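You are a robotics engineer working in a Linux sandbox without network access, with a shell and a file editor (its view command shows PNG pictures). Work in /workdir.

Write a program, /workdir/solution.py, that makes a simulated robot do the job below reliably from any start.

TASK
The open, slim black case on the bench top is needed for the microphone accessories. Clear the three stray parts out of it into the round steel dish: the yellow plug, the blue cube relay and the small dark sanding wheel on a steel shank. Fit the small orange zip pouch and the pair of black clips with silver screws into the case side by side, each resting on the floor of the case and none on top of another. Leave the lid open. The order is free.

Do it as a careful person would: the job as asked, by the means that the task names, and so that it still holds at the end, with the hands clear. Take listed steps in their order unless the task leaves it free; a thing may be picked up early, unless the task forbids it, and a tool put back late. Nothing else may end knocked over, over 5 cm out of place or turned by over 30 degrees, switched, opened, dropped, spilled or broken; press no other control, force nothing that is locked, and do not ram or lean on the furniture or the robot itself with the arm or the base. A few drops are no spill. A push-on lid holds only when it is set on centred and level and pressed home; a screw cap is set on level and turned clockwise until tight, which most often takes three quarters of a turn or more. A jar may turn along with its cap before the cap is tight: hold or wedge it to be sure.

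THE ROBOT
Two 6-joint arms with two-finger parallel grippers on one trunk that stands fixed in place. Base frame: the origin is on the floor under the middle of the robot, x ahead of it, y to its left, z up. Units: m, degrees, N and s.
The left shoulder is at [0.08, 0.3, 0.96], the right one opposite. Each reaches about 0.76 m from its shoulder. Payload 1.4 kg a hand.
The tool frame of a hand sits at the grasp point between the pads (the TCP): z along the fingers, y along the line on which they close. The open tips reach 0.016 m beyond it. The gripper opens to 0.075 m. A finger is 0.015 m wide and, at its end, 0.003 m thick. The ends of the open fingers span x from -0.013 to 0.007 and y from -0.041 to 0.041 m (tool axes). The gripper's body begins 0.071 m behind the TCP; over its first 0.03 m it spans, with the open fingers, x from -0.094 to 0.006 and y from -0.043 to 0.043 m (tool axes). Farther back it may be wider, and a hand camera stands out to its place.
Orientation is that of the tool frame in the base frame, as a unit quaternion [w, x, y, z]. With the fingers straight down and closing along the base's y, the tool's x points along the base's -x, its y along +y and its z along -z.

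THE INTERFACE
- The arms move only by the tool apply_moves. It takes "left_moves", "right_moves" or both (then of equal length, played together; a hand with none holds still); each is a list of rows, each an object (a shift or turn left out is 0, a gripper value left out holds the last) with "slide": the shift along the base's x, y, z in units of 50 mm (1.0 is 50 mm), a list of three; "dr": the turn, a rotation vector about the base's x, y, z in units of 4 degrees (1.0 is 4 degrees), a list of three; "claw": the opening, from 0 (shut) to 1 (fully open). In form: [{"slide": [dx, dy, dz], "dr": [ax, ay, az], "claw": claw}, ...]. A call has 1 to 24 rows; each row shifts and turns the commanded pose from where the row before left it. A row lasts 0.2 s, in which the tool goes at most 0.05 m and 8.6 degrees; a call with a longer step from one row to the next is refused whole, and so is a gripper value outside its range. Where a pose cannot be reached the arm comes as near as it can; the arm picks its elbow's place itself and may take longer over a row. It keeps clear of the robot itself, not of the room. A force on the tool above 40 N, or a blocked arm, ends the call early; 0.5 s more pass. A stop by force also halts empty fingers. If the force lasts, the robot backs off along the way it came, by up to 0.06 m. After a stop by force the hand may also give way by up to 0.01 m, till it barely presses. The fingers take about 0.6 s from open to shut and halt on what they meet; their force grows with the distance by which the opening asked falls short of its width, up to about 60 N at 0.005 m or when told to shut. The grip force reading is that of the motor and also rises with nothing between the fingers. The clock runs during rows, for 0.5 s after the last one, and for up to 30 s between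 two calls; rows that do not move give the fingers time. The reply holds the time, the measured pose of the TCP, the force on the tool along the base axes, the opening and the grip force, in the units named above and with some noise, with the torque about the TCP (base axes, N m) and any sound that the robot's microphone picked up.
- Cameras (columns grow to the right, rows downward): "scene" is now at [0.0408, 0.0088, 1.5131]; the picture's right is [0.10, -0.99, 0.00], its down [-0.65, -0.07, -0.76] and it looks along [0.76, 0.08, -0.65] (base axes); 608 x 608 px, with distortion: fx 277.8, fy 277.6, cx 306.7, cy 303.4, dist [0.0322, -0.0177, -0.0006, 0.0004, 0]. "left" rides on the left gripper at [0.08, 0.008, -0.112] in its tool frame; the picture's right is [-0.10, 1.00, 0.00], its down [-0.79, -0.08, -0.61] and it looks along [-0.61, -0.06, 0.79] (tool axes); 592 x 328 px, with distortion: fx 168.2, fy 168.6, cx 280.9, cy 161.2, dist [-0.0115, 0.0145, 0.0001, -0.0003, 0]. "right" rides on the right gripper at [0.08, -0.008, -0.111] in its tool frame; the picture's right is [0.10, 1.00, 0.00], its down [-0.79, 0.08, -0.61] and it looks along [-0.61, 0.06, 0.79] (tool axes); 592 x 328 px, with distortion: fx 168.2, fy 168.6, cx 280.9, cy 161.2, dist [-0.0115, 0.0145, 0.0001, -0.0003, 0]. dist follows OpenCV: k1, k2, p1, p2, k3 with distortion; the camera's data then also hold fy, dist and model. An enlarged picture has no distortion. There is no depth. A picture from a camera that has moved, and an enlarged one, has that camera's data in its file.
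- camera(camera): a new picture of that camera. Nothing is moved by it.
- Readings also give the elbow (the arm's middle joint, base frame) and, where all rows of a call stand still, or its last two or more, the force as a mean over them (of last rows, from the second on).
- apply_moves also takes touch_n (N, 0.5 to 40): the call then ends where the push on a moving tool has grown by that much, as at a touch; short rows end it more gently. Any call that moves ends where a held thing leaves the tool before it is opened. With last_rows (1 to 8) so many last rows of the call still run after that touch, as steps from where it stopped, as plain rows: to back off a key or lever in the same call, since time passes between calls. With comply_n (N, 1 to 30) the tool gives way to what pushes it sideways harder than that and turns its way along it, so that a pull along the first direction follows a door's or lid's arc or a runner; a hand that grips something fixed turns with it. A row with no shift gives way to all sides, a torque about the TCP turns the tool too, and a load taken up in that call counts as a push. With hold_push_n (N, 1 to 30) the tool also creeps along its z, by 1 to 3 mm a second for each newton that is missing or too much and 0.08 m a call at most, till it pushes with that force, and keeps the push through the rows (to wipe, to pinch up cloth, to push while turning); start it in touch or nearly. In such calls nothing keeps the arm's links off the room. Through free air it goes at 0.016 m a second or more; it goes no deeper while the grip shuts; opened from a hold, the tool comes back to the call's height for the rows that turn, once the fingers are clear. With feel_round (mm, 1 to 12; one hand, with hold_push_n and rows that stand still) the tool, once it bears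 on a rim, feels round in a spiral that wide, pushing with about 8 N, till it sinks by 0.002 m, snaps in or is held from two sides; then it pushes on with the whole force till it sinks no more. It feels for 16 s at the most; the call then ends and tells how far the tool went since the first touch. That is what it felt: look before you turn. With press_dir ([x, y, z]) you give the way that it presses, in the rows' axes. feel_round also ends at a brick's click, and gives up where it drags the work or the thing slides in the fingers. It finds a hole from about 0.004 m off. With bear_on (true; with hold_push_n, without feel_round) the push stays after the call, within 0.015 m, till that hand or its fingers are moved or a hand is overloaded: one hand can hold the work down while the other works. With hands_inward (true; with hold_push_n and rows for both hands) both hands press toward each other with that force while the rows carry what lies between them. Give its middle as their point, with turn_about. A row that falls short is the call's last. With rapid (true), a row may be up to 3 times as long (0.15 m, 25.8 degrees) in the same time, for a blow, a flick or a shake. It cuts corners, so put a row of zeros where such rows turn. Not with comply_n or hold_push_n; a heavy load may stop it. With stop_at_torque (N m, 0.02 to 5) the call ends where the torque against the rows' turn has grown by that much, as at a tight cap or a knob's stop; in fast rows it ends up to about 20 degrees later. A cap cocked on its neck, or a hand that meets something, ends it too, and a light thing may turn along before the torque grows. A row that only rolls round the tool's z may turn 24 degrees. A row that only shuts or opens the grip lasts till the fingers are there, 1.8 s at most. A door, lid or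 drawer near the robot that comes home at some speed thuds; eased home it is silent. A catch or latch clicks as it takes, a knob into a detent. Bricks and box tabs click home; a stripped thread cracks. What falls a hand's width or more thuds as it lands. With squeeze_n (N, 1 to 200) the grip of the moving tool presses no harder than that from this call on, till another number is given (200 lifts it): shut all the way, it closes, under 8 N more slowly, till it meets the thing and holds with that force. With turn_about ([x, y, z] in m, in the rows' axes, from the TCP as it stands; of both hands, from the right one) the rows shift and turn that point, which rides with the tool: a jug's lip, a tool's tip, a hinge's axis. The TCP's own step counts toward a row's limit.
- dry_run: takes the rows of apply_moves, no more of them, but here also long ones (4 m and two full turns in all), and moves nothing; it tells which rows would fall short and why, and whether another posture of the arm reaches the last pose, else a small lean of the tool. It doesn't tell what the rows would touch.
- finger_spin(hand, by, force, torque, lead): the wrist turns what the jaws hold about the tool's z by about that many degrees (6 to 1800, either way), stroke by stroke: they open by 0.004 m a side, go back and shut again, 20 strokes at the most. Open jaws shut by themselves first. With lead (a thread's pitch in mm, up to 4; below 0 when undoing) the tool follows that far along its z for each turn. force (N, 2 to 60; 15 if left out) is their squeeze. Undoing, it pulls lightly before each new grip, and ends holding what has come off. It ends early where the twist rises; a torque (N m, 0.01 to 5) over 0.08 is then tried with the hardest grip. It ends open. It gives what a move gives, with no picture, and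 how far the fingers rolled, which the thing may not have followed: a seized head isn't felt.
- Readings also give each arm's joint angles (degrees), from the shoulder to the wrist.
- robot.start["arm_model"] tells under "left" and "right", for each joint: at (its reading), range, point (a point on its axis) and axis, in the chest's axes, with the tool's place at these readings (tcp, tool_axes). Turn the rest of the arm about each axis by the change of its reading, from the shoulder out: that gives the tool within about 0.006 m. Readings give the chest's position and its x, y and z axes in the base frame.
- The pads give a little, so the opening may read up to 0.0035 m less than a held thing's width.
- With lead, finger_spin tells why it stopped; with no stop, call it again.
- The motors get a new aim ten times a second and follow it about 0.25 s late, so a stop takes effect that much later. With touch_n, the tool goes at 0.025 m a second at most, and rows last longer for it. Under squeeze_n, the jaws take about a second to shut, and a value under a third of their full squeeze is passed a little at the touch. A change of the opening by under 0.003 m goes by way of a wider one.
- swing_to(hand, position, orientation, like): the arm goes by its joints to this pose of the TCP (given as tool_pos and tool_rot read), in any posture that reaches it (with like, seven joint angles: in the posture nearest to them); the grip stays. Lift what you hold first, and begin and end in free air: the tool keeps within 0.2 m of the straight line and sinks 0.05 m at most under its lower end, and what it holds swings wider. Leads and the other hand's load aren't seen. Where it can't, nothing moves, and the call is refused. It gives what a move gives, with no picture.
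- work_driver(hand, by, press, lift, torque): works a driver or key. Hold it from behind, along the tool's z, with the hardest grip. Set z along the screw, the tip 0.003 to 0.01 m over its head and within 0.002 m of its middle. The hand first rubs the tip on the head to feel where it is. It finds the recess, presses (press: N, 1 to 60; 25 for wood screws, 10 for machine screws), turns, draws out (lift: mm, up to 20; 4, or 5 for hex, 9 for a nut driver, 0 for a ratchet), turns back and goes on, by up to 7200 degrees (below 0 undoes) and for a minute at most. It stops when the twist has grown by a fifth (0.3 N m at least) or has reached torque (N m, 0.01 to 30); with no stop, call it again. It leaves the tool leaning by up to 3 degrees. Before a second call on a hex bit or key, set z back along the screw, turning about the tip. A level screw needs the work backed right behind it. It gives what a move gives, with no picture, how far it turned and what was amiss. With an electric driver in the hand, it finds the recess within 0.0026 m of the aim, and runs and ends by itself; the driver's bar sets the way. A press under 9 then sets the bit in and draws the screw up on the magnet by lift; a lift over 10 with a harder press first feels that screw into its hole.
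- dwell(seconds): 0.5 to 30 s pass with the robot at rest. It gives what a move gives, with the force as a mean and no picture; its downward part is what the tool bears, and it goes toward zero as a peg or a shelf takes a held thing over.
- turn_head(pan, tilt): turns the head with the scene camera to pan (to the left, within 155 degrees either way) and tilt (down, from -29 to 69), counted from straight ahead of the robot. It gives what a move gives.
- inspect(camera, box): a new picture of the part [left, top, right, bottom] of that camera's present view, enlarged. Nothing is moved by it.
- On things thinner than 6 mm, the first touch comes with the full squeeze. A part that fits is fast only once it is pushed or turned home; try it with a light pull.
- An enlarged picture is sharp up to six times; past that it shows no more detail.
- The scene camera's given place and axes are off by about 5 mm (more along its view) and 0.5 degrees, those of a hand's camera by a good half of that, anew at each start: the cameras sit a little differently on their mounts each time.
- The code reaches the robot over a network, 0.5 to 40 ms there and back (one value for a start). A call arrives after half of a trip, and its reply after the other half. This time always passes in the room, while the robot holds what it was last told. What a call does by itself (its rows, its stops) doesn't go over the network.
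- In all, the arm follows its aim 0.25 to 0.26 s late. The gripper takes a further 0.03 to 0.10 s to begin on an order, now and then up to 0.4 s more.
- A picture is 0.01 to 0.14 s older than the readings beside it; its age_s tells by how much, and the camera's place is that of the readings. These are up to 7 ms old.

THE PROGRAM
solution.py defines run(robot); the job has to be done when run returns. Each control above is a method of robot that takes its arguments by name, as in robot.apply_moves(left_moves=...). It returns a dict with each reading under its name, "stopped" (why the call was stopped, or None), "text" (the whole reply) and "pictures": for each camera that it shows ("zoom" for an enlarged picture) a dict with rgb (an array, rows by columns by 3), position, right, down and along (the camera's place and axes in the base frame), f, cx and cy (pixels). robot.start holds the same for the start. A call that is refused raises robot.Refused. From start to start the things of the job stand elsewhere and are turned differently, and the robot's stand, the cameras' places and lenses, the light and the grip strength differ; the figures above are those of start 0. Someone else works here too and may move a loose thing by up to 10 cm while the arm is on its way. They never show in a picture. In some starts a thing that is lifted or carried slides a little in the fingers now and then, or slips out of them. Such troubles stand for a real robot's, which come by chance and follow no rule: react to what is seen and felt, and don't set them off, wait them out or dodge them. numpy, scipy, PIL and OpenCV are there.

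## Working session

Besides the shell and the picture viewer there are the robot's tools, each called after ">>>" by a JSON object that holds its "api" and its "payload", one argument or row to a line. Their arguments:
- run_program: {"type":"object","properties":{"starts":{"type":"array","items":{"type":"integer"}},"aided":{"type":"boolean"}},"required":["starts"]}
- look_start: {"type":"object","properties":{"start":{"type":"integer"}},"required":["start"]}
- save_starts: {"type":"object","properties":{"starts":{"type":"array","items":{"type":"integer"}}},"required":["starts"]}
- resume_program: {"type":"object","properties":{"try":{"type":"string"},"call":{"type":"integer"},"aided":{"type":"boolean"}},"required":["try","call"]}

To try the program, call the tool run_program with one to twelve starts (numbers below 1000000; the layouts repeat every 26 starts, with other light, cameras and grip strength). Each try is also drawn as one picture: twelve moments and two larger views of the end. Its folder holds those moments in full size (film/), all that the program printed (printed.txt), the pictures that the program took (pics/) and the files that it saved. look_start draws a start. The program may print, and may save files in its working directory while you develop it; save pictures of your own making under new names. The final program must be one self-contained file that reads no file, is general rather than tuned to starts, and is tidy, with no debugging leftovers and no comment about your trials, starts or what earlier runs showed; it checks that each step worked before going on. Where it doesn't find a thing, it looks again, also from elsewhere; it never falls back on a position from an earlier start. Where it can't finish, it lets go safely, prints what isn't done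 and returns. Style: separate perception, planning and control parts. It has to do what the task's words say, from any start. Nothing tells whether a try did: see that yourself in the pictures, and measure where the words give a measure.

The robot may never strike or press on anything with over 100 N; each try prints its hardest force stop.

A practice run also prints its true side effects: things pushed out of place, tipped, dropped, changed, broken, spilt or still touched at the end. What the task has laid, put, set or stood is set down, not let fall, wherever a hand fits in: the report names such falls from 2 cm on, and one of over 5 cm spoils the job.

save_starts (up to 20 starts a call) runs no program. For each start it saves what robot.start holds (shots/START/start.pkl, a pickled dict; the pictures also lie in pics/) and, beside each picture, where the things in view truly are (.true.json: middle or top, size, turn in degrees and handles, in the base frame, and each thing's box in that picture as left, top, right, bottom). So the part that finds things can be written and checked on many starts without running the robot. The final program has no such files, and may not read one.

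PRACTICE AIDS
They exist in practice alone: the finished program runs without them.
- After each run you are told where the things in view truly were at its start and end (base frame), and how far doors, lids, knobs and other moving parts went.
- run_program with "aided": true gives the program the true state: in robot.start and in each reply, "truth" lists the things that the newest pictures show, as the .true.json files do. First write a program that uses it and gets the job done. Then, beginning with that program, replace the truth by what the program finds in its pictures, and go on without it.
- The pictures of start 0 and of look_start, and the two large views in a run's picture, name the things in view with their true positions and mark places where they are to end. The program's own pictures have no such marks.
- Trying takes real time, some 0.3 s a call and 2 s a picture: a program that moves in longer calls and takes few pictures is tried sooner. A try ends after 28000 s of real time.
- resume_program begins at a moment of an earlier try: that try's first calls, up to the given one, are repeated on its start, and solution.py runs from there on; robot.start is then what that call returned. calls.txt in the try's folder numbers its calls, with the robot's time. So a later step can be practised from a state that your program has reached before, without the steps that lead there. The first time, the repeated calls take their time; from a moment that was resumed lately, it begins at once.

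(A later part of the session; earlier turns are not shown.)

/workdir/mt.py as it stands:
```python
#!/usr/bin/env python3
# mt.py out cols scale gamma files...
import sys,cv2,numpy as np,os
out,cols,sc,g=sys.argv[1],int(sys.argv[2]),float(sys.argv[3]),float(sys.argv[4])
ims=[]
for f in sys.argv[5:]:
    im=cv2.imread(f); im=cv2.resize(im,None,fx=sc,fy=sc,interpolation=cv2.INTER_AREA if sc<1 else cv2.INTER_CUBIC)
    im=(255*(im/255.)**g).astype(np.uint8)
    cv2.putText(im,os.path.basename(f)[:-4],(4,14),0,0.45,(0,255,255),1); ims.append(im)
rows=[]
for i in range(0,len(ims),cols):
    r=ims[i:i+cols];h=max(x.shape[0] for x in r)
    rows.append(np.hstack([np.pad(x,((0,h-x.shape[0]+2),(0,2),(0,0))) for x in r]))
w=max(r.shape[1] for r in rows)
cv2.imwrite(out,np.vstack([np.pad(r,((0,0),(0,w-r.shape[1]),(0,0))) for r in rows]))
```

View /workdir/runs/003_start0/film.png

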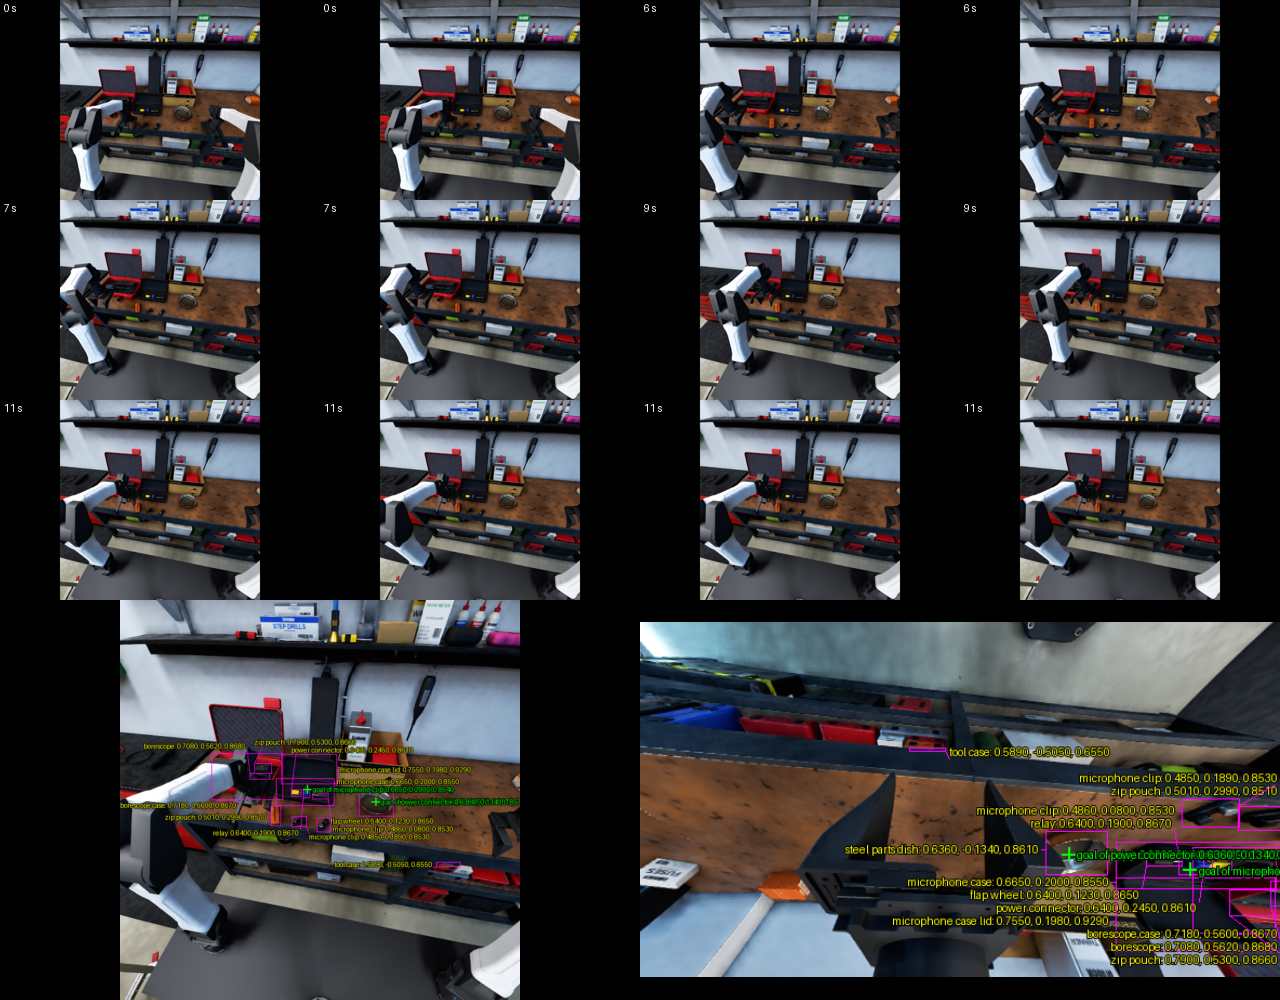

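```bash
cd /workdir; mkdir -p dev; cat > dev/kin0.py <<'E'
import numpy as np, pickle
from scipy.spatial.transform import Rotation as Rot
def rot(ax,deg): return Rot.from_euler(ax,deg,degrees=True).as_matrix()
DOWN=np.diag([-1.,1,-1])
class Kin:
    def __init__(s,model,chest):
        keep=[0,1,3,4,5,6]
        s.at=np.radians(model['at'])[keep]; s.lim=np.radians(model['range'])[keep]
        s.pt=np.array(model['point'])[keep]+chest; s.ax=np.array(model['axis'])[keep]; s.ax/=np.linalg.norm(s.ax,axis=1)[:,None]
        s.tcp=np.array(model['tcp'])+chest; s.R0=Rot.from_matrix(np.array(model['tool_axes']).T).as_matrix()
    def fk(s,q,full=False):
        R=np.eye(3);t=np.zeros(3);P=[];A=[]
        for p,a,d in zip(s.pt,s.ax,q-s.at):
            P.append(R@p+t);A.append(R@a)
            r=Rot.from_rotvec(a*d).as_matrix(); t=t+R@(p-r@p); R=R@r
        if full: return R@s.tcp+t,R@s.R0,np.array(P),np.array(A)
        return R@s.tcp+t,R@s.R0
    def ik(s,p,R,q=None):
        q=s.at.copy() if q is None else q.copy()
        for i in range(80):
            x,r,P,A=s.fk(q,True)
            e=np.r_[p-x,0.2*Rot.from_matrix(R@r.T).as_rotvec()]
            if np.linalg.norm(e)<1e-5: break
            J=np.vstack([np.cross(A,x-P).T,0.2*A.T])
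            dq=np.linalg.solve(J.T@J+1e-4*np.eye(6),J.T@e); q=q+dq*min(1,0.3/abs(dq).max())
            lo=s.lim[:,0]+0.05; lo[2]=np.radians(25)
            q=np.clip(q,lo,s.lim[:,1]-0.05)
        return q,np.linalg.norm(e)
def ori(p,tilt,roll,side=0,y0=0.3):
    az=np.degrees(np.arctan2(p[1]-y0,p[0]-0.06))
    return rot('z',az)@rot('y',-tilt)@rot('x',side)@DOWN@rot('z',roll)
def quat(q): return Rot.from_quat(np.roll(q,-1)).as_matrix()
E
cat > dev/ex2.py <<'E'
LOG=[]
SHOTS=[((0.50,0.05,1.10),60,0,0),((0.50,0.0,1.25),110,0,0),((0.50,0.0,1.25),110,90,0),((0.50,0.0,1.25),110,-90,0),((0.33,-0.03,1.2),90,-45,-60),((0.33,-0.03,1.2),90,45,-60)]
POSES=[((0.50,0.1,0.95),25,0,0),((0.50,0.1,0.92),25,0,0),((0.50,0.1,0.92),25,60,0),((0.50,0.1,0.92),25,-60,0),((0.50,0.1,0.92),15,-100,0),((0.50,0.3,0.92),5,-90,0),((0.50,0.3,0.92),5,0,0),((0.50,0.3,0.92),5,90,0),
 ((0.61,0.2,0.94),35,90,0),((0.61,0.2,0.94),35,0,0),((0.63,0.2,0.92),35,0,0),((0.63,0.12,0.92),38,0,0),((0.61,0.12,0.94),35,-90,0),((0.60,-0.12,0.96),55,-90,0),((0.60,-0.12,0.96),58,0,0),((0.55,0.0,0.96),40,0,0),((0.50,0.1,0.92),25,0,0),((0.50,0.1,0.92),25,0,20),((0.50,0.1,0.92),25,0,-20)]
def run(robot):
    K=Kin(robot.start['arm_model']['left'],np.array(robot.start['chest position']))
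    st={'r':robot.start}
    def call(name,**k):
        r=getattr(robot,name)(**k); LOG.append((name,k,r))
        if 'left_tool_pos' in r: st['r']=r
        return r
    LOG.append(('start',{},robot.start))
    st['p']=np.array(robot.start['left_tool_pos']); st['R']=quat(robot.start['left_tool_rot']); st['q']=K.at
    def go(p,R,claw=None):
        q,e=K.ik(np.array(p),R,st['q'])
        n=int(np.ceil(max(np.degrees(abs(q-st['q']).max())/4,1)))
        rows=[]
        for i in range(1,n+1):
            x,r=K.fk(st['q']+(q-st['q'])*i/n)
            rows.append({'slide':((x-st['p'])/0.05).tolist(),'dr':(Rot.from_matrix(r@st['R'].T).as_rotvec(degrees=True)/4).tolist()}); st['p'],st['R']=x,r
        st['q']=q
        if claw is not None: rows.append({'claw':claw})
        for i in range(0,len(rows),24): r=call('apply_moves',left_moves=rows[i:i+24])
        print('go',p,round(e,4),'err mm',np.round((r['left_tool_pos']-st['p'])*1e3,1),'dq',np.round(np.array(r['left_joint angles'])[[0,1,3,4,5,6]]-np.degrees(q),1),r['left_ft_force'],r['stopped'],[v for k,v in r.items() if 'reach' in k])
    go((0.35,0.3,0.99),ori((0.35,0.3),20,0))
    go((0.3,0.55,1.02),ori((0.3,0.55),30,0))
    call('apply_moves',right_moves=[{'slide':[-0.2,-0.3,0.2]}]*8)
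    call('turn_head',pan=10,tilt=48)
    c=call('camera',camera='scene')['pictures']['scene']
    for u in (200,290,380):
        for v in (200,280):
            call('inspect',camera='scene',box=[u,v,u+100,v+100])
    call('inspect',camera='left',box=[210,100,350,178])
    for p,t,ro,si in SHOTS:
        R=ori(p,t,ro,si); go(p,R)
        d=np.array(p)+R@[-0.01,0,-0.09]-c['position']; z=d@c['along']
        u=c['cx']+c['f']*d@c['right']/z; v=c['cy']+c['f']*d@c['down']/z; h=c['f']*0.15/z
        call('inspect',camera='scene',box=[int(max(0,u-h)),int(max(0,v-h)),int(u+h),int(v+h)])
    go(p,R,0.4)
    call('inspect',camera='scene',box=[int(max(0,u-h)),int(max(0,v-h)),int(u+h),int(v+h)])
    call('camera',camera='left')
    go(p,R,0.0)
    call('inspect',camera='scene',box=[int(max(0,u-h)),int(max(0,v-h)),int(u+h),int(v+h)])
    call('camera',camera='left')
    go((0.5,0.1,1.05),ori((0.5,0.1),45,0),1.0)
    for p,t,ro,si in POSES:
        go(p,ori(p,t,ro,si)); call('camera',camera='left')
    pickle.dump(LOG,open('log.pkl','wb'))
E
cat dev/kin0.py dev/ex2.py > solution.py; python3 -c "
from solution import *
d=pickle.load(open('shots/0/start.pkl','rb'));K=Kin(d['arm_model']['left'],np.array(d['chest position']))
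q0=None
for p,t,r,s in SHOTS+POSES:
    q,e=K.ik(np.array(p),ori(p,t,r,s)); 
    print(p,t,r,s,np.degrees(q).round(),round(e,4), None if q0 is None else round(min(K.fk(q0+(q-q0)*a)[0][2] for a in np.linspace(0,1,10)),3)); q0=q
"
```

```text
(0.5, 0.05, 1.1) 60 0 0 [30. 11. 84. 25. 90.  0.] 0.0 None
(0.5, 0.0, 1.25) 110 0 0 [ 34.   4. 103. -37.  90.  -0.] 0.0 1.1
(0.5, 0.0, 1.25) 110 90 0 [ 41.   9. 107. -46.  96. -92.] 0.0 1.242
(0.5, 0.0, 1.25) 110 -90 0 [ 28.   9. 107. -46.  84.  92.] 0.0 1.21
(0.33, -0.03, 1.2) 90 -45 -60 [ 27.  13.  88. -11.   7.  45.] 0.0 1.199
(0.33, -0.03, 1.2) 90 45 -60 [ 29.  -1. 103. -12.   8. -45.] 0.0 1.189
(0.5, 0.1, 0.95) 25 0 0 [24. 35. 67. 53. 90.  0.] 0.0 0.95
(0.5, 0.1, 0.92) 25 0 0 [24. 35. 74. 47. 90.  0.] 0.0 0.92
(0.5, 0.1, 0.92) 25 60 0 [ 29.  31.  82.  42.  92. -55.] 0.0 0.918
(0.5, 0.1, 0.92) 25 -60 0 [19. 31. 82. 42. 88. 55.] 0.0 0.911
(0.5, 0.1, 0.92) 15 -100 0 [19. 33. 77. 54. 89. 94.] 0.0 0.92
(0.5, 0.3, 0.92) 5 -90 0 [-6. 35. 73. 67. 89. 84.] 0.0 0.919
(0.5, 0.3, 0.92) 5 0 0 [ 0. 47. 52. 76. 90.  0.] 0.0 0.92
(0.5, 0.3, 0.92) 5 90 0 [  6.  35.  73.  67.  91. -84.] 0.0 0.92
(0.61, 0.2, 0.94) 35 90 0 [ 16.  36.  77.  33.  93. -86.] 0.0 0.919
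(0.61, 0.2, 0.94) 35 0 0 [10. 45. 56. 44. 90.  0.] 0.0 0.935
(0.63, 0.2, 0.92) 35 0 0 [10. 51. 49. 45. 90.  0.] 0.0 0.92
(0.63, 0.12, 0.92) 38 0 0 [18. 54. 45. 43. 90.  0.] 0.0 0.92
(0.61, 0.12, 0.94) 35 -90 0 [13. 41. 68. 36. 87. 86.] 0.0 0.92
(0.6, -0.12, 0.96) 55 -90 0 [33. 55. 51. 19. 86. 87.] 0.0 0.94
(0.6, -0.12, 0.96) 58 0 0 [38. 63. 30. 29. 90. -0.] 0.0 0.953
(0.55, 0.0, 0.96) 40 0 0 [31. 44. 55. 41. 90.  0.] 0.0 0.96
(0.5, 0.1, 0.92) 25 0 0 [24. 35. 74. 47. 90.  0.] 0.0 0.92
(0.5, 0.1, 0.92) 25 0 20 [ 32.  38.  71.  49. 113.   7.] 0.0 0.917
(0.5, 0.1, 0.92) 25 0 -20 [17. 38. 71. 49. 67. -7.] 0.0 0.91
```

>>> {"api": "run_program", "payload": {
  "starts": [0,26],
  "aided": true
}}

```text
start 0: the program ran to its end; ended at 107 s after 71 calls; force stops 0; side effects: none; picture: runs/004_start0/film.png
truly, at the start (base frame, m): flap wheel middle [0.64, 0.123, 0.865], turned -90.0 degrees; steel parts dish middle [0.636, -0.134, 0.861], turned 65.0 degrees; relay middle [0.64, 0.19, 0.867], turned -90.0 degrees; power connector middle [0.64, 0.245, 0.861], turned -90.0 degrees; zip pouch middle [0.501, 0.299, 0.851], turned 20.0 degrees; microphone case top [0.665, 0.2, 0.854], turned -91.0 degrees; microphone clip middle [0.486, 0.08, 0.853], turned 148.0 degrees; microphone clip middle [0.485, 0.189, 0.853], turned 117.0 degrees; borescope case right catch middle [0.553, 0.488, 0.873], turned to -0.0 degrees (shut 0.0, open 85.0); microphone case middle [0.665, 0.2, 0.855], turned -91.0 degrees; tool case middle [0.589, -0.505, 0.655], turned -88.0 degrees; borescope case left catch middle [0.553, 0.632, 0.873], turned to -0.0 degrees (shut 0.0, open 85.0); microphone case lid middle [0.755, 0.198, 0.929], turned to 100.0 degrees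 (shut 0.0, open 100.0); parts box middle [0.59, -0.12, 0.615], turned -92.0 degrees; tool case middle [0.589, -0.505, 0.615], turned -89.0 degrees; zip pouch middle [0.6, -0.305, 0.54], turned -90.0 degrees
truly, at the end (base frame, m): flap wheel middle [0.64, 0.123, 0.865], turned -90.0 degrees; steel parts dish middle [0.636, -0.134, 0.861], turned 65.0 degrees; relay middle [0.64, 0.19, 0.867], turned -90.0 degrees; power connector middle [0.64, 0.245, 0.861], turned -90.0 degrees; zip pouch middle [0.501, 0.299, 0.851], turned 20.0 degrees; microphone case top [0.665, 0.2, 0.854], turned -91.0 degrees; microphone clip middle [0.486, 0.08, 0.853], turned 148.0 degrees; microphone clip middle [0.485, 0.189, 0.853], turned 117.0 degrees; microphone case middle [0.665, 0.2, 0.855], turned -91.0 degrees; microphone case lid middle [0.755, 0.198, 0.929], turned to 100.0 degrees (shut 0.0, open 100.0); parts box middle [0.59, -0.12, 0.615], turned -92.0 degrees; tool case middle [0.589, -0.505, 0.655], turned -88.0 degrees; tool case middle [0.589, -0.505, 0.615], turned -89.0 degrees
truly, parts that move: borescope case right catch turns from 0 (shut) to 85 (open) degrees: -0 at the start, -0 to -0 on the way, -0 at the end; borescope case left catch turns from 0 (shut) to 85 (open) degrees: -0 at the start, -0 to -0 on the way, -0 at the end; microphone case lid turns from 0 (shut) to 100 (open) degrees: 100 at the start, 100 to 100 on the way, 100 at the end
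3, 1.2) 0.0 err mm [ 2.7 -0.1 -1.8] dq [-0.2  0.6 -0.6  0.8 -0.2 -0.3] [0.4, 0.3, -1.2] None []
go (0.33, -0.03, 1.2) 0.0 err mm [ 2.1 -0.9 -1.4] dq [-0.1  0.6 -0.6  0.5 -0.2 -0. ] [2.8, -1.3, 0.8] None []
go (0.33, -0.03, 1.2) 0.0 err mm [ 1.3 -0.4 -5.1] dq [-0.1  0.5 -0.7  3.3 -0.2 -2.1] [-0.1, -0.2, -1.5] None []
go (0.5, 0.1, 1.05) 0.0 err mm [-2.1 -0.2  1.6] dq [ 0.  -0.7  0.8 -0.4 -0.4 -0.2] [-4.6, 1.9, -2.5] None []
go (0.5, 0.1, 0.95) 0.0 err mm [0.  0.2 4.8] dq [-0.1 -0.4 -0.2  0.2 -0.2 -0.2] [-8.8, 2.9, -3.6] None []
go (0.5, 0.1, 0.92) 0.0 err mm [ 2.1 -1.1  7. ] dq [-0.1 -0.3 -1.   0.4 -0.2 -0.1] [2.3, -2.0, 1.2] None []
go (0.5, 0.1, 0.92) 0.0 err mm [ 0.1  0.9 -5.2] dq [-0.1  0.8 -0.4  0.3 -0.   0.4] [5.8, -2.2, -1.0] None []
go (0.5, 0.1, 0.92) 0.0 err mm [-1.2  0.2 -3.9] dq [ 0.1  0.6 -0.4  0.5  0.2 -0.2] [1.3, -0.6, -0.2] None []
go (0.5, 0.1, 0.92) 0.0 err mm [-1.9 -2.7  3.2] dq [ 0.3 -0.6  0.3 -0.1 -0.3 -0.3] [-4.4, 1.5, -0.4] None []
go (0.5, 0.3, 0.92) 0.0 err mm [-1.1 -0.3  3.4] dq [-0.  -0.7  0.6 -0.1 -0.2  0.6] [-7.4, -1.4, -2.6] None []
go (0.5, 0.3, 0.92) 0.0 err mm [-1.   1.1  3.4] dq [-0.3 -0.4  0.1  0.2 -0.2  0.6] [-6.1, -0.1, -1.2] None []
go (0.5, 0.3, 0.92) 0.0 err mm [-0.2  0.2 -4.4] dq [-0.1  0.8 -0.2  0.  -0.1  0.6] [6.9, -0.2, -1.1] None []
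go (0.61, 0.2, 0.94) 0.0 err mm [-2.3  1.5  1.2] dq [-0.1 -0.5  0.3  0.3 -0.1  0.4] [4.3, -0.5, 1.2] None []
go (0.61, 0.2, 0.94) 0.0 err mm [-0.2 -2.2  4.9] dq [ 0.3 -0.3 -0.4  0.3  0.2 -0.1] [2.7, -1.0, 1.4] None []
go (0.63, 0.2, 0.92) 0.0 err mm [ 0.5 -1.3  5. ] dq [ 0.1 -0.3 -0.4  0.3  0.1 -0.1] [-14.5, 1.9, -2.3] None []
go (0.63, 0.12, 0.92) 0.0 err mm [0.9 0.2 5.4] dq [-0.   0.4 -1.9  1.4  0.2  0.1] [-5.0, 2.8, -0.2] None []
go (0.61, 0.12, 0.94) 0.0 err mm [-0.2 -0.7 -8.1] dq [ 0.2  1.2 -0.9  0.8  0.4 -0.4] [7.9, -2.1, 1.0] None []
go (0.6, -0.12, 0.96) 0.0 err mm [ 0.6 -0.5  6.7] dq [ 0.  -0.  -1.3  0.9  0.2 -0.2] [-12.0, 7.8, -0.4] None []
go (0.6, -0.12, 0.96) 0.0 err mm [1.6 0.9 5.1] dq [-0.2 -0.  -0.7  0.2 -0.2  0.3] [5.9, -4.4, 0.5] None []
go (0.55, 0.0, 0.96) 0.0 err mm [ 1.5 -4.4 -8. ] dq [ 0.4  1.7 -1.3  0.2  0.3  0.1] [0.7, -1.0, -0.8] None []
go (0.5, 0.1, 0.92) 0.0 err mm [-0.7 -2.8 -3.6] dq [ 0.3  0.4  0.1 -0.4  0.1 -0. ] [-1.5, 1.0, -1.2] None []
go (0.5, 0.1, 0.92) 0.0 err mm [-0.9 -0.7  4.6] dq [ 0.1 -0.9  0.5 -0.2 -0.2 -0.2] [-5.5, 4.9, -1.3] None []
go (0.5, 0.1, 0.92) 0.0 err mm [ 0.7 -1.3  2.4] dq [ 0.2 -0.2 -0.3 -0.   0.5  0.5] [-7.1, 0.8, -1.7] None []

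start 26: the program ran to its end; ended at 107 s after 71 calls; force stops 0; side effects: none; picture: runs/004_start26/film.png
truly, at the start (base frame, m): flap wheel middle [0.64, 0.123, 0.865], turned -90.0 degrees; steel parts dish middle [0.636, -0.134, 0.861], turned 65.0 degrees; relay middle [0.64, 0.19, 0.867], turned -90.0 degrees; power connector middle [0.64, 0.245, 0.861], turned -90.0 degrees; zip pouch middle [0.501, 0.299, 0.851], turned 20.0 degrees; microphone case top [0.665, 0.2, 0.854], turned -91.0 degrees; microphone clip middle [0.486, 0.08, 0.853], turned 148.0 degrees; microphone clip middle [0.485, 0.189, 0.853], turned 117.0 degrees; borescope case right catch middle [0.553, 0.488, 0.873], turned to -0.0 degrees (shut 0.0, open 85.0); microphone case middle [0.665, 0.2, 0.855], turned -91.0 degrees; tool case middle [0.589, -0.505, 0.655], turned -88.0 degrees; borescope case left catch middle [0.553, 0.632, 0.873], turned to -0.0 degrees (shut 0.0, open 85.0); microphone case lid middle [0.755, 0.198, 0.929], turned to 100.0 degrees (shut 0.0, open 100.0); parts box middle [0.59, -0.12, 0.615], turned -92.0 degrees; tool case middle [0.589, -0.505, 0.615], turned -89.0 degrees; zip pouch middle [0.6, -0.305, 0.54], turned -90.0 degrees
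truly, at the end (base frame, m): flap wheel middle [0.64, 0.123, 0.865], turned -90.0 degrees; steel parts dish middle [0.636, -0.134, 0.861], turned 65.0 degrees; relay middle [0.64, 0.19, 0.867], turned -90.0 degrees; power connector middle [0.64, 0.245, 0.861], turned -90.0 degrees; zip pouch middle [0.526, 0.345, 0.851], turned 19.0 degrees; microphone case top [0.665, 0.2, 0.854], turned -91.0 degrees; microphone clip middle [0.486, 0.08, 0.853], turned 148.0 degrees; microphone clip middle [0.485, 0.189, 0.853], turned 117.0 degrees; microphone case middle [0.665, 0.2, 0.855], turned -91.0 degrees; microphone case lid middle [0.755, 0.198, 0.929], turned to 100.0 degrees (shut 0.0, open 100.0); parts box middle [0.59, -0.12, 0.615], turned -92.0 degrees; tool case middle [0.589, -0.505, 0.655], turned -88.0 degrees; tool case middle [0.589, -0.505, 0.615], turned -89.0 degrees
truly, parts that move: borescope case right catch turns from 0 (shut) to 85 (open) degrees: -0 at the start, -0 to -0 on the way, -0 at the end; borescope case left catch turns from 0 (shut) to 85 (open) degrees: -0 at the start, -0 to -0 on the way, -0 at the end; microphone case lid turns from 0 (shut) to 100 (open) degrees: 100 at the start, 100 to 100 on the way, 100 at the end
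1.2) 0.0 err mm [ 1.7  0.3 -5.3] dq [-0.2  0.4 -0.2  1.5 -0.2 -0.3] [1.4, -1.5, 0.7] None []
go (0.33, -0.03, 1.2) 0.0 err mm [ 1.2 -0.1 -5.8] dq [-0.   0.4 -0.1  2.2 -0.1 -1.4] [0.5, 0.1, -1.5] None []
go (0.33, -0.03, 1.2) 0.0 err mm [ 1.1  0.1 -5.8] dq [-0.1  0.4 -0.1  2.  -0.1 -1. ] [-0.5, 0.5, -2.0] None []
go (0.5, 0.1, 1.05) 0.0 err mm [-2.1 -0.7  2.6] dq [ 0.1 -0.7  0.4 -0.3 -0.2 -0.3] [-3.4, 0.8, -0.8] None []
go (0.5, 0.1, 0.95) 0.0 err mm [-2.1  0.1  4. ] dq [ 0.1 -1.   0.8 -0.2 -0.1 -0.2] [-7.6, 3.4, -2.3] None []
go (0.5, 0.1, 0.92) 0.0 err mm [-0.2 -0.5  7.9] dq [ 0.1 -0.9 -0.2  0.4 -0.1 -0.2] [0.2, 0.0, 1.7] None []
go (0.5, 0.1, 0.92) 0.0 err mm [-0.5  2.  -5.2] dq [-0.3  0.7 -0.2  0.3 -0.2  0.3] [5.1, -2.7, 0.9] None []
go (0.5, 0.1, 0.92) 0.0 err mm [-1.7 -0.2 -4.2] dq [ 0.2  0.6 -0.2  0.5  0.3 -0.2] [6.3, -2.1, 0.6] None []
go (0.5, 0.1, 0.92) 0.0 err mm [-1.2 -0.5  3.5] dq [ 0.1 -0.7  0.4 -0.1 -0.1  0. ] [-2.7, 0.4, -0.5] None []
go (0.5, 0.3, 0.92) 0.0 err mm [-1.4 -0.2  2.2] dq [-0.2 -0.7  0.7 -0.2 -0.5  0.4] [-6.7, -1.7, -1.9] None []
go (0.5, 0.3, 0.92) 0.0 err mm [-1.3  0.1  3.8] dq [-0.1 -0.7  0.4  0.1  0.   0.6] [-9.2, 0.1, -1.9] None []
go (0.5, 0.3, 0.92) 0.0 err mm [-0.2  0.4 -3.7] dq [-0.1  0.5 -0.1 -0.1 -0.1  0.5] [7.3, -0.1, 0.7] None []
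go (0.61, 0.2, 0.94) 0.0 err mm [-0.7  0.6  4. ] dq [-0.1 -0.7  0.4 -0.2 -0.1  0.5] [-5.2, 2.0, 0.2] None []
go (0.61, 0.2, 0.94) 0.0 err mm [ 0.1 -1.6  3.1] dq [ 0.4 -0.4  0.3 -0.2  0.7 -0.2] [-2.6, 0.2, -0.7] None []
go (0.63, 0.2, 0.92) 0.0 err mm [-0.1 -1.9  6.3] dq [ 0.3 -0.3 -0.7  0.7  0.5 -0.1] [-14.5, 2.7, -3.3] None []
go (0.63, 0.12, 0.92) 0.0 err mm [-0.2  2.   6.3] dq [-0.1 -0.3 -0.6  0.9  0.1 -0. ] [-13.9, 3.8, -3.0] None []
go (0.61, 0.12, 0.94) 0.0 err mm [-1. -2. -9.] dq [ 0.3  1.1 -0.5  0.5  0.3 -0.2] [7.4, -1.9, 1.6] None []
go (0.6, -0.12, 0.96) 0.0 err mm [-1.2  0.4  3.8] dq [ 0.1 -0.4 -0.7  1.2  0.4 -0.1] [-12.6, 7.8, -1.4] None []
go (0.6, -0.12, 0.96) 0.0 err mm [ 0.9 -0.8  7.1] dq [ 0.   0.2 -1.6  0.8  0.1  0.5] [-10.6, 7.3, -1.3] None []
go (0.55, 0.0, 0.96) 0.0 err mm [ 0.1 -2.8 -6.1] dq [ 0.3  0.8 -0.1 -0.2  0.2 -0.1] [1.2, -1.3, -0.2] None []
go (0.5, 0.1, 0.92) 0.0 err mm [-0.7 -1.6 -6. ] dq [ 0.4  0.7  0.1 -0.3  0.2 -0.2] [-3.0, 2.0, -1.6] None []
go (0.5, 0.1, 0.92) 0.0 err mm [-1.  -0.   3.1] dq [-0.  -0.6  0.3  0.1 -0.4 -0.2] [-2.2, 2.9, -0.1] None []
go (0.5, 0.1, 0.92) 0.0 err mm [-0.9 -1.7  0.9] dq [ 0.4 -0.4  0.4 -0.3  0.8  0.6] [6.0, -2.6, 1.0] None []
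```

```bash
cd /workdir; cat > dev/grip.py <<'E'
import sys; sys.path.insert(0,'dev')
from kin0 import *
import cv2
L=pickle.load(open('runs/004_start0/log.pkl','rb'))
out=[];n=0
for nm,k,r in L:
    if 'left_tool_pos' in r: last=r
    if nm=='inspect' and k['camera']=='scene':
        n+=1
        if n<=6 or n>12: continue
        c=r['pictures']['zoom']; im=(255*(c['rgb'][...,::-1]/255.)**0.55).astype(np.uint8).copy()
        p=np.array(last['left_tool_pos']);R=quat(last['left_tool_rot'])
        def pr(x):
            d=p+R@x-c['position'];z=d@c['along'];return (int(c['cx']+c['f']*d@c['right']/z),int(c['cy']+c['f']*d@c['down']/z))
        v=R.T@(p-c['position']);print(np.round(v/np.linalg.norm(v),2))
        for a,col in zip(np.eye(3),[(0,0,255),(0,255,0),(255,0,0)]): cv2.line(im,pr(np.zeros(3)),pr(a*0.02),col,1)
        for x in ([0.08,0.008,-0.112],[0,.0375,.016],[0,-.0375,.016]): cv2.circle(im,pr(np.array(x)),3,(0,255,255),1)
        B=[np.array([x,y,z]) for x in(-.094,.006) for y in (-.043,.043) for z in (-.071,-.101)]
        for a in B:
            for b in B:
                if (a!=b).sum()==1: cv2.line(im,pr(a),pr(b),(255,0,255),1)
        out.append(im)
cv2.imwrite('v/a.png',np.vstack([np.hstack(out[:3]),np.hstack(out[3:6])]))
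E
python3 dev/grip.py
```

```text
[0.25 0.43 0.87]
[0.7  0.47 0.54]
[ 0.48 -0.7   0.53]
[-0.47  0.71  0.53]
[ 0.02  0.99 -0.15]
[ 0.99 -0.01 -0.15]
```

View /workdir/v/a.png

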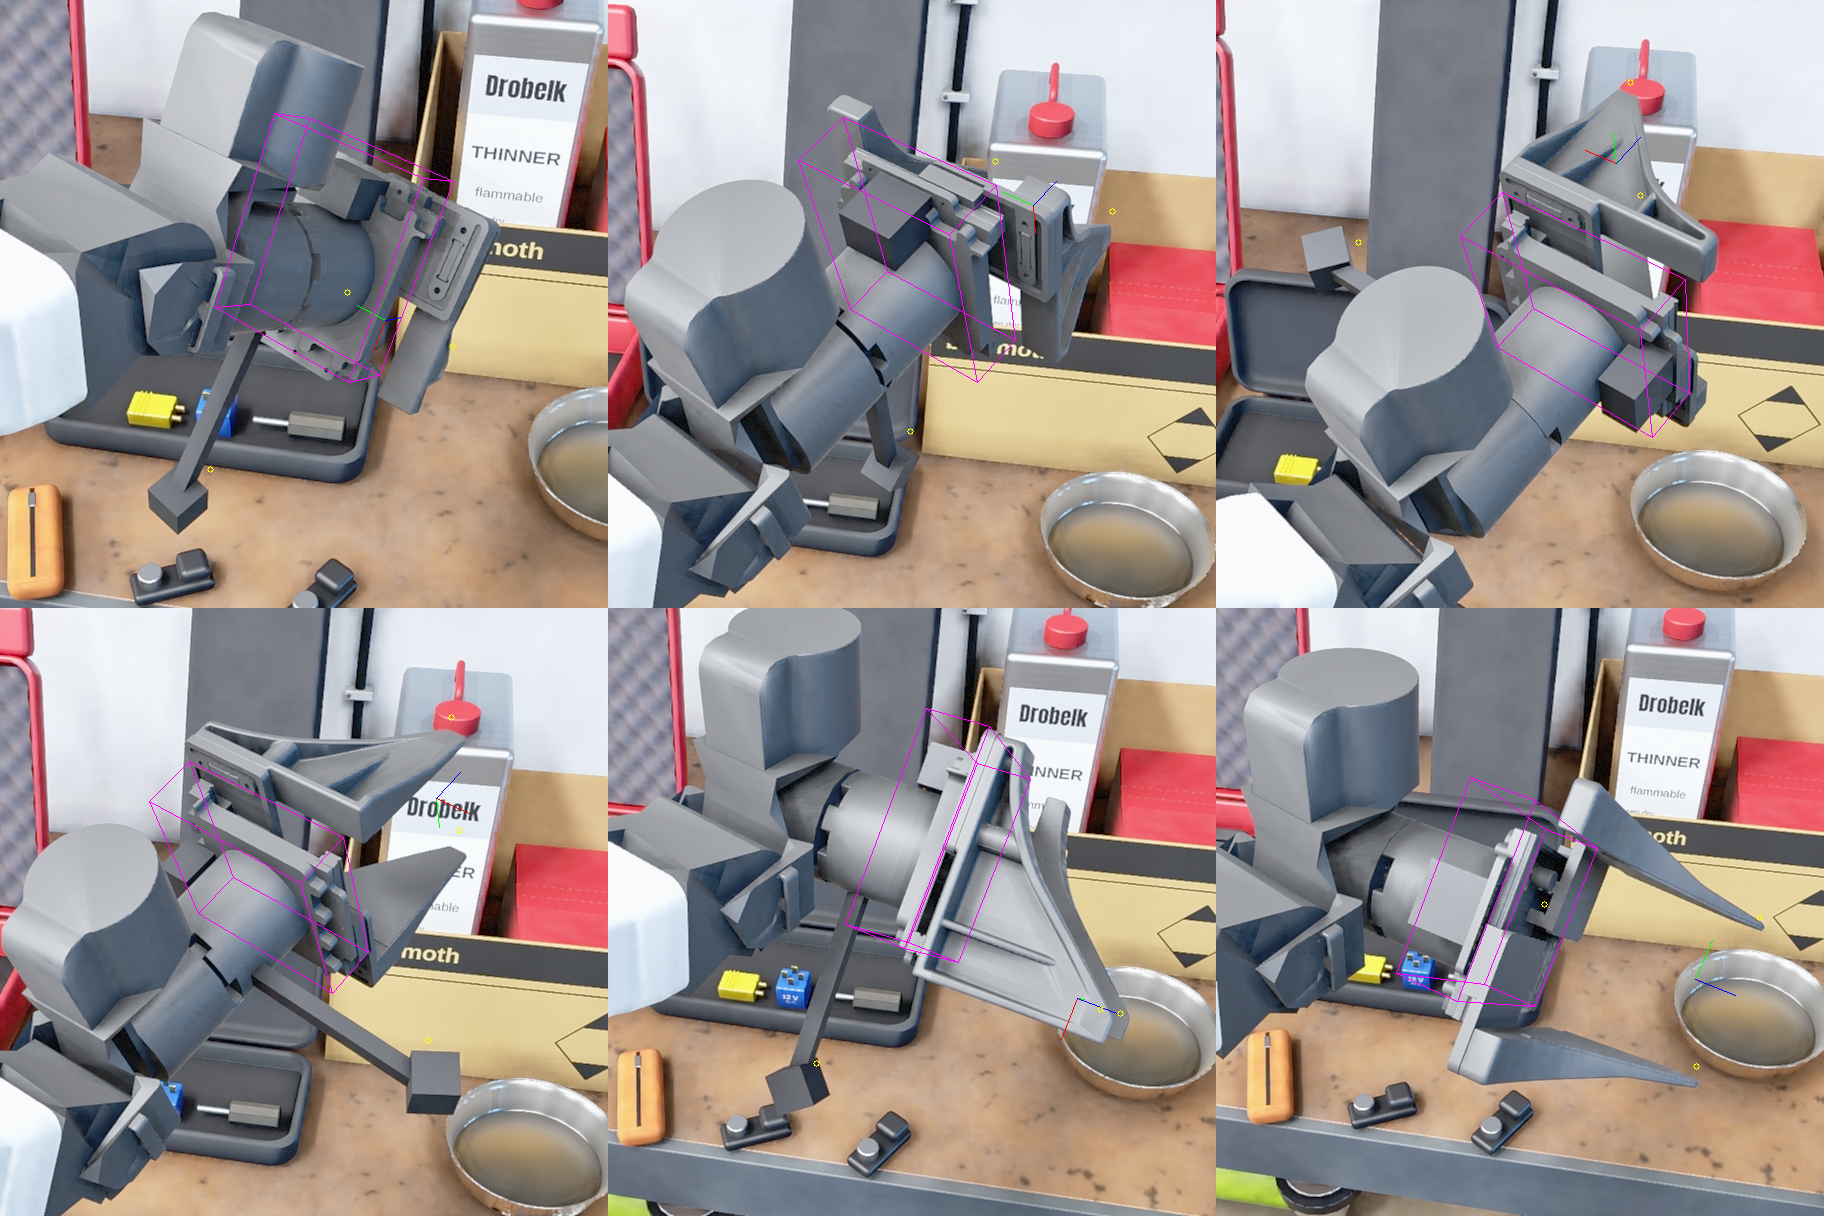

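```bash
cd /workdir; cat > dev/grip2.py <<'E'
import sys; sys.path.insert(0,'dev')
from kin0 import *
import cv2
L=pickle.load(open('runs/004_start0/log.pkl','rb'))
S=[];n=0
for nm,k,r in L:
    if 'left_tool_pos' in r: last=r
    if nm=='inspect' and k['camera']=='scene': S.append((last,r['pictures']['zoom']))
def rect(i,ax,off,lo,hi):
    last,c=S[i]; im=(255*(c['rgb'][...,::-1]/255.)**0.55).astype(np.uint8)
    p=np.array(last['left_tool_pos']);R=quat(last['left_tool_rot']);print(last['left_opening'])
    s=2500;Z,A=np.meshgrid(np.arange(-.22,.04,1/s),np.arange(lo,hi,1/s))
    X=np.zeros(Z.shape+(3,));X[...,2]=Z;X[...,ax]=A;X[...,1-ax]=off
    d=p+X@R.T-c['position'];z=d@c['along']
    o=cv2.remap(im,(c['cx']+c['f']*(d@c['right'])/z).astype('f'),(c['cy']+c['f']*(d@c['down'])/z).astype('f'),1)
    g=o.copy()
    for v in np.arange(-.22,.04,.02): x=int((v+.22)*s);cv2.line(g,(x,0),(x,999),(0,0,255),1);cv2.putText(o,'%d'%round(v*1e3),(x,12),0,.4,(0,255,0))
    for v in np.arange(lo,hi,.02): y=int((v-lo)*s);cv2.line(g,(0,y),(999,y),(0,0,255),1);cv2.putText(o,'%d'%round(v*1e3),(0,y),0,.4,(0,255,0))
    return cv2.addWeighted(o,.7,g,.3,0)
cv2.imwrite('v/a.png',np.vstack([np.hstack([rect(10,0,0,-.16,.12),rect(10,0,-0.055,-.16,.12)]),np.hstack([rect(11,1,-0.03,-.1,.1),rect(13,1,-0.03,-.1,.1)])]))
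E
python3 dev/grip2.py; P=runs/004_start0/pics; ls $P | grep png | tr '\n' ' '; ./mt.py v/b.png 3 1 0.7 $P/012_zoom.png $(ls $P/*_left.png | sed -n '2,3p;5p;8p;12p;14,15p;17p')
```

```text
0.0752
0.0752
0.0752
0.0
000_left.png 000_right.png 000_scene.png 006_scene.png 007_zoom.png 008_zoom.png 009_zoom.png 010_zoom.png 011_zoom.png 012_zoom.png 013_zoom.png 015_zoom.png 018_zoom.png 021_zoom.png 026_zoom.png 028_zoom.png 031_zoom.png 033_zoom.png 034_left.png 036_zoom.png 037_left.png 041_left.png 043_left.png 046_left.png 050_left.png 052_left.png 055_left.png 057_left.png 060_left.png 063_left.png 066_left.png 068_left.png 070_left.png 073_left.png 075_left.png 078_left.png 080_left.png 082_left.png 085_left.png 087_left.png 
```

View /workdir/v/a.png

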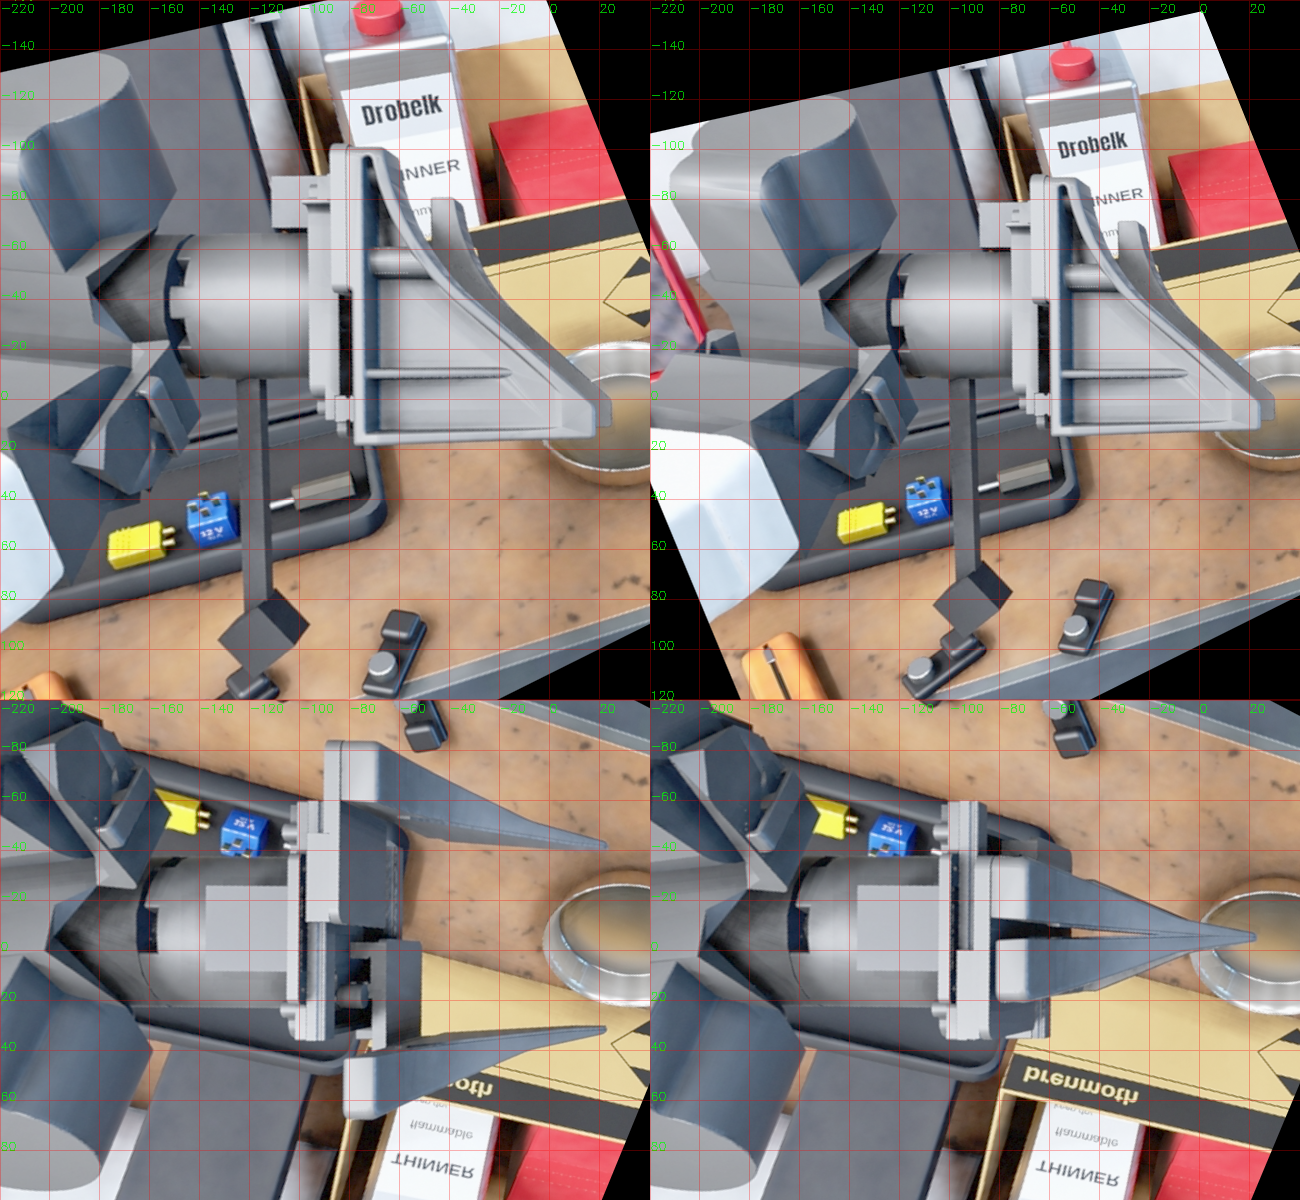

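```bash
cd /workdir; cat > dev/reg0.py <<'E'
import sys,time; sys.path.insert(0,'dev')
from kin0 import *
import cv2
from scipy.optimize import least_squares
BZ=0.84
class View:
    def __init__(s,p):
        s.rgb=np.asarray(p['rgb']); s.p=np.array(p['position'],float)
        s.R=Rot.from_matrix(np.array([p['right'],p['down'],p['along']]).T).as_matrix()
        s.f=np.array([p['f'],p.get('fy',p['f'])]); s.c=np.array([p['cx'],p['cy']]); s.dist=np.array(p.get('dist',np.zeros(5)),float)
    def project(s,X):
        d=(X-s.p)@s.R; z=np.maximum(d[...,2],1e-3); x=d[...,0]/z;y=d[...,1]/z
        k1,k2,p1,p2,k3=s.dist; r=np.minimum(x*x+y*y,5); g=1+r*(k1+r*k2)
        return np.stack([x*g+2*p1*x*y+p2*(r+2*x*x),y*g+p1*(r+2*y*y)+2*p2*x*y],-1)*s.f+s.c
X0,X1,Y0,Y1=0.42,1.0,-0.45,0.6
GX,GY=np.meshgrid(np.arange(X0,X1,0.001),np.arange(Y0,Y1,0.001),indexing='ij')
G=np.stack([GX,GY,np.full_like(GX,BZ)],-1)
def ortho(v):
    uv=v.project(G).astype('f');h,w=v.rgb.shape[:2]
    ok=(uv[...,0]>1)&(uv[...,0]<w-2)&(uv[...,1]>1)&(uv[...,1]<h-2)
    return cv2.remap(v.rgb,uv,None,cv2.INTER_CUBIC),ok
if __name__=='__main__':
    L=pickle.load(open('runs/004_start0/log.pkl','rb'))
    Z=[View(r['pictures']['zoom']) for n,k,r in L if n=='inspect'][:6]
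    H=[View(r['pictures']['left']) for n,k,r in L if n=='camera' and k['camera']=='left'][2:]
    M=np.zeros(G.shape,np.uint8)
    for z in Z:
        o,ok=ortho(z);M[ok]=o[ok]
    T=[M]+[ortho(H[i])[0] for i in (0,1,8,10,14)]
    T=[(255*(t[::-1,::-1,::-1]/255.)**.7).astype(np.uint8)[100:,50:950] for t in T]
    cv2.imwrite('v/a.png',np.vstack([np.hstack(T[i:i+2]) for i in (0,2,4)]))
E
python3 dev/reg0.py
```

```text
(no output)
```

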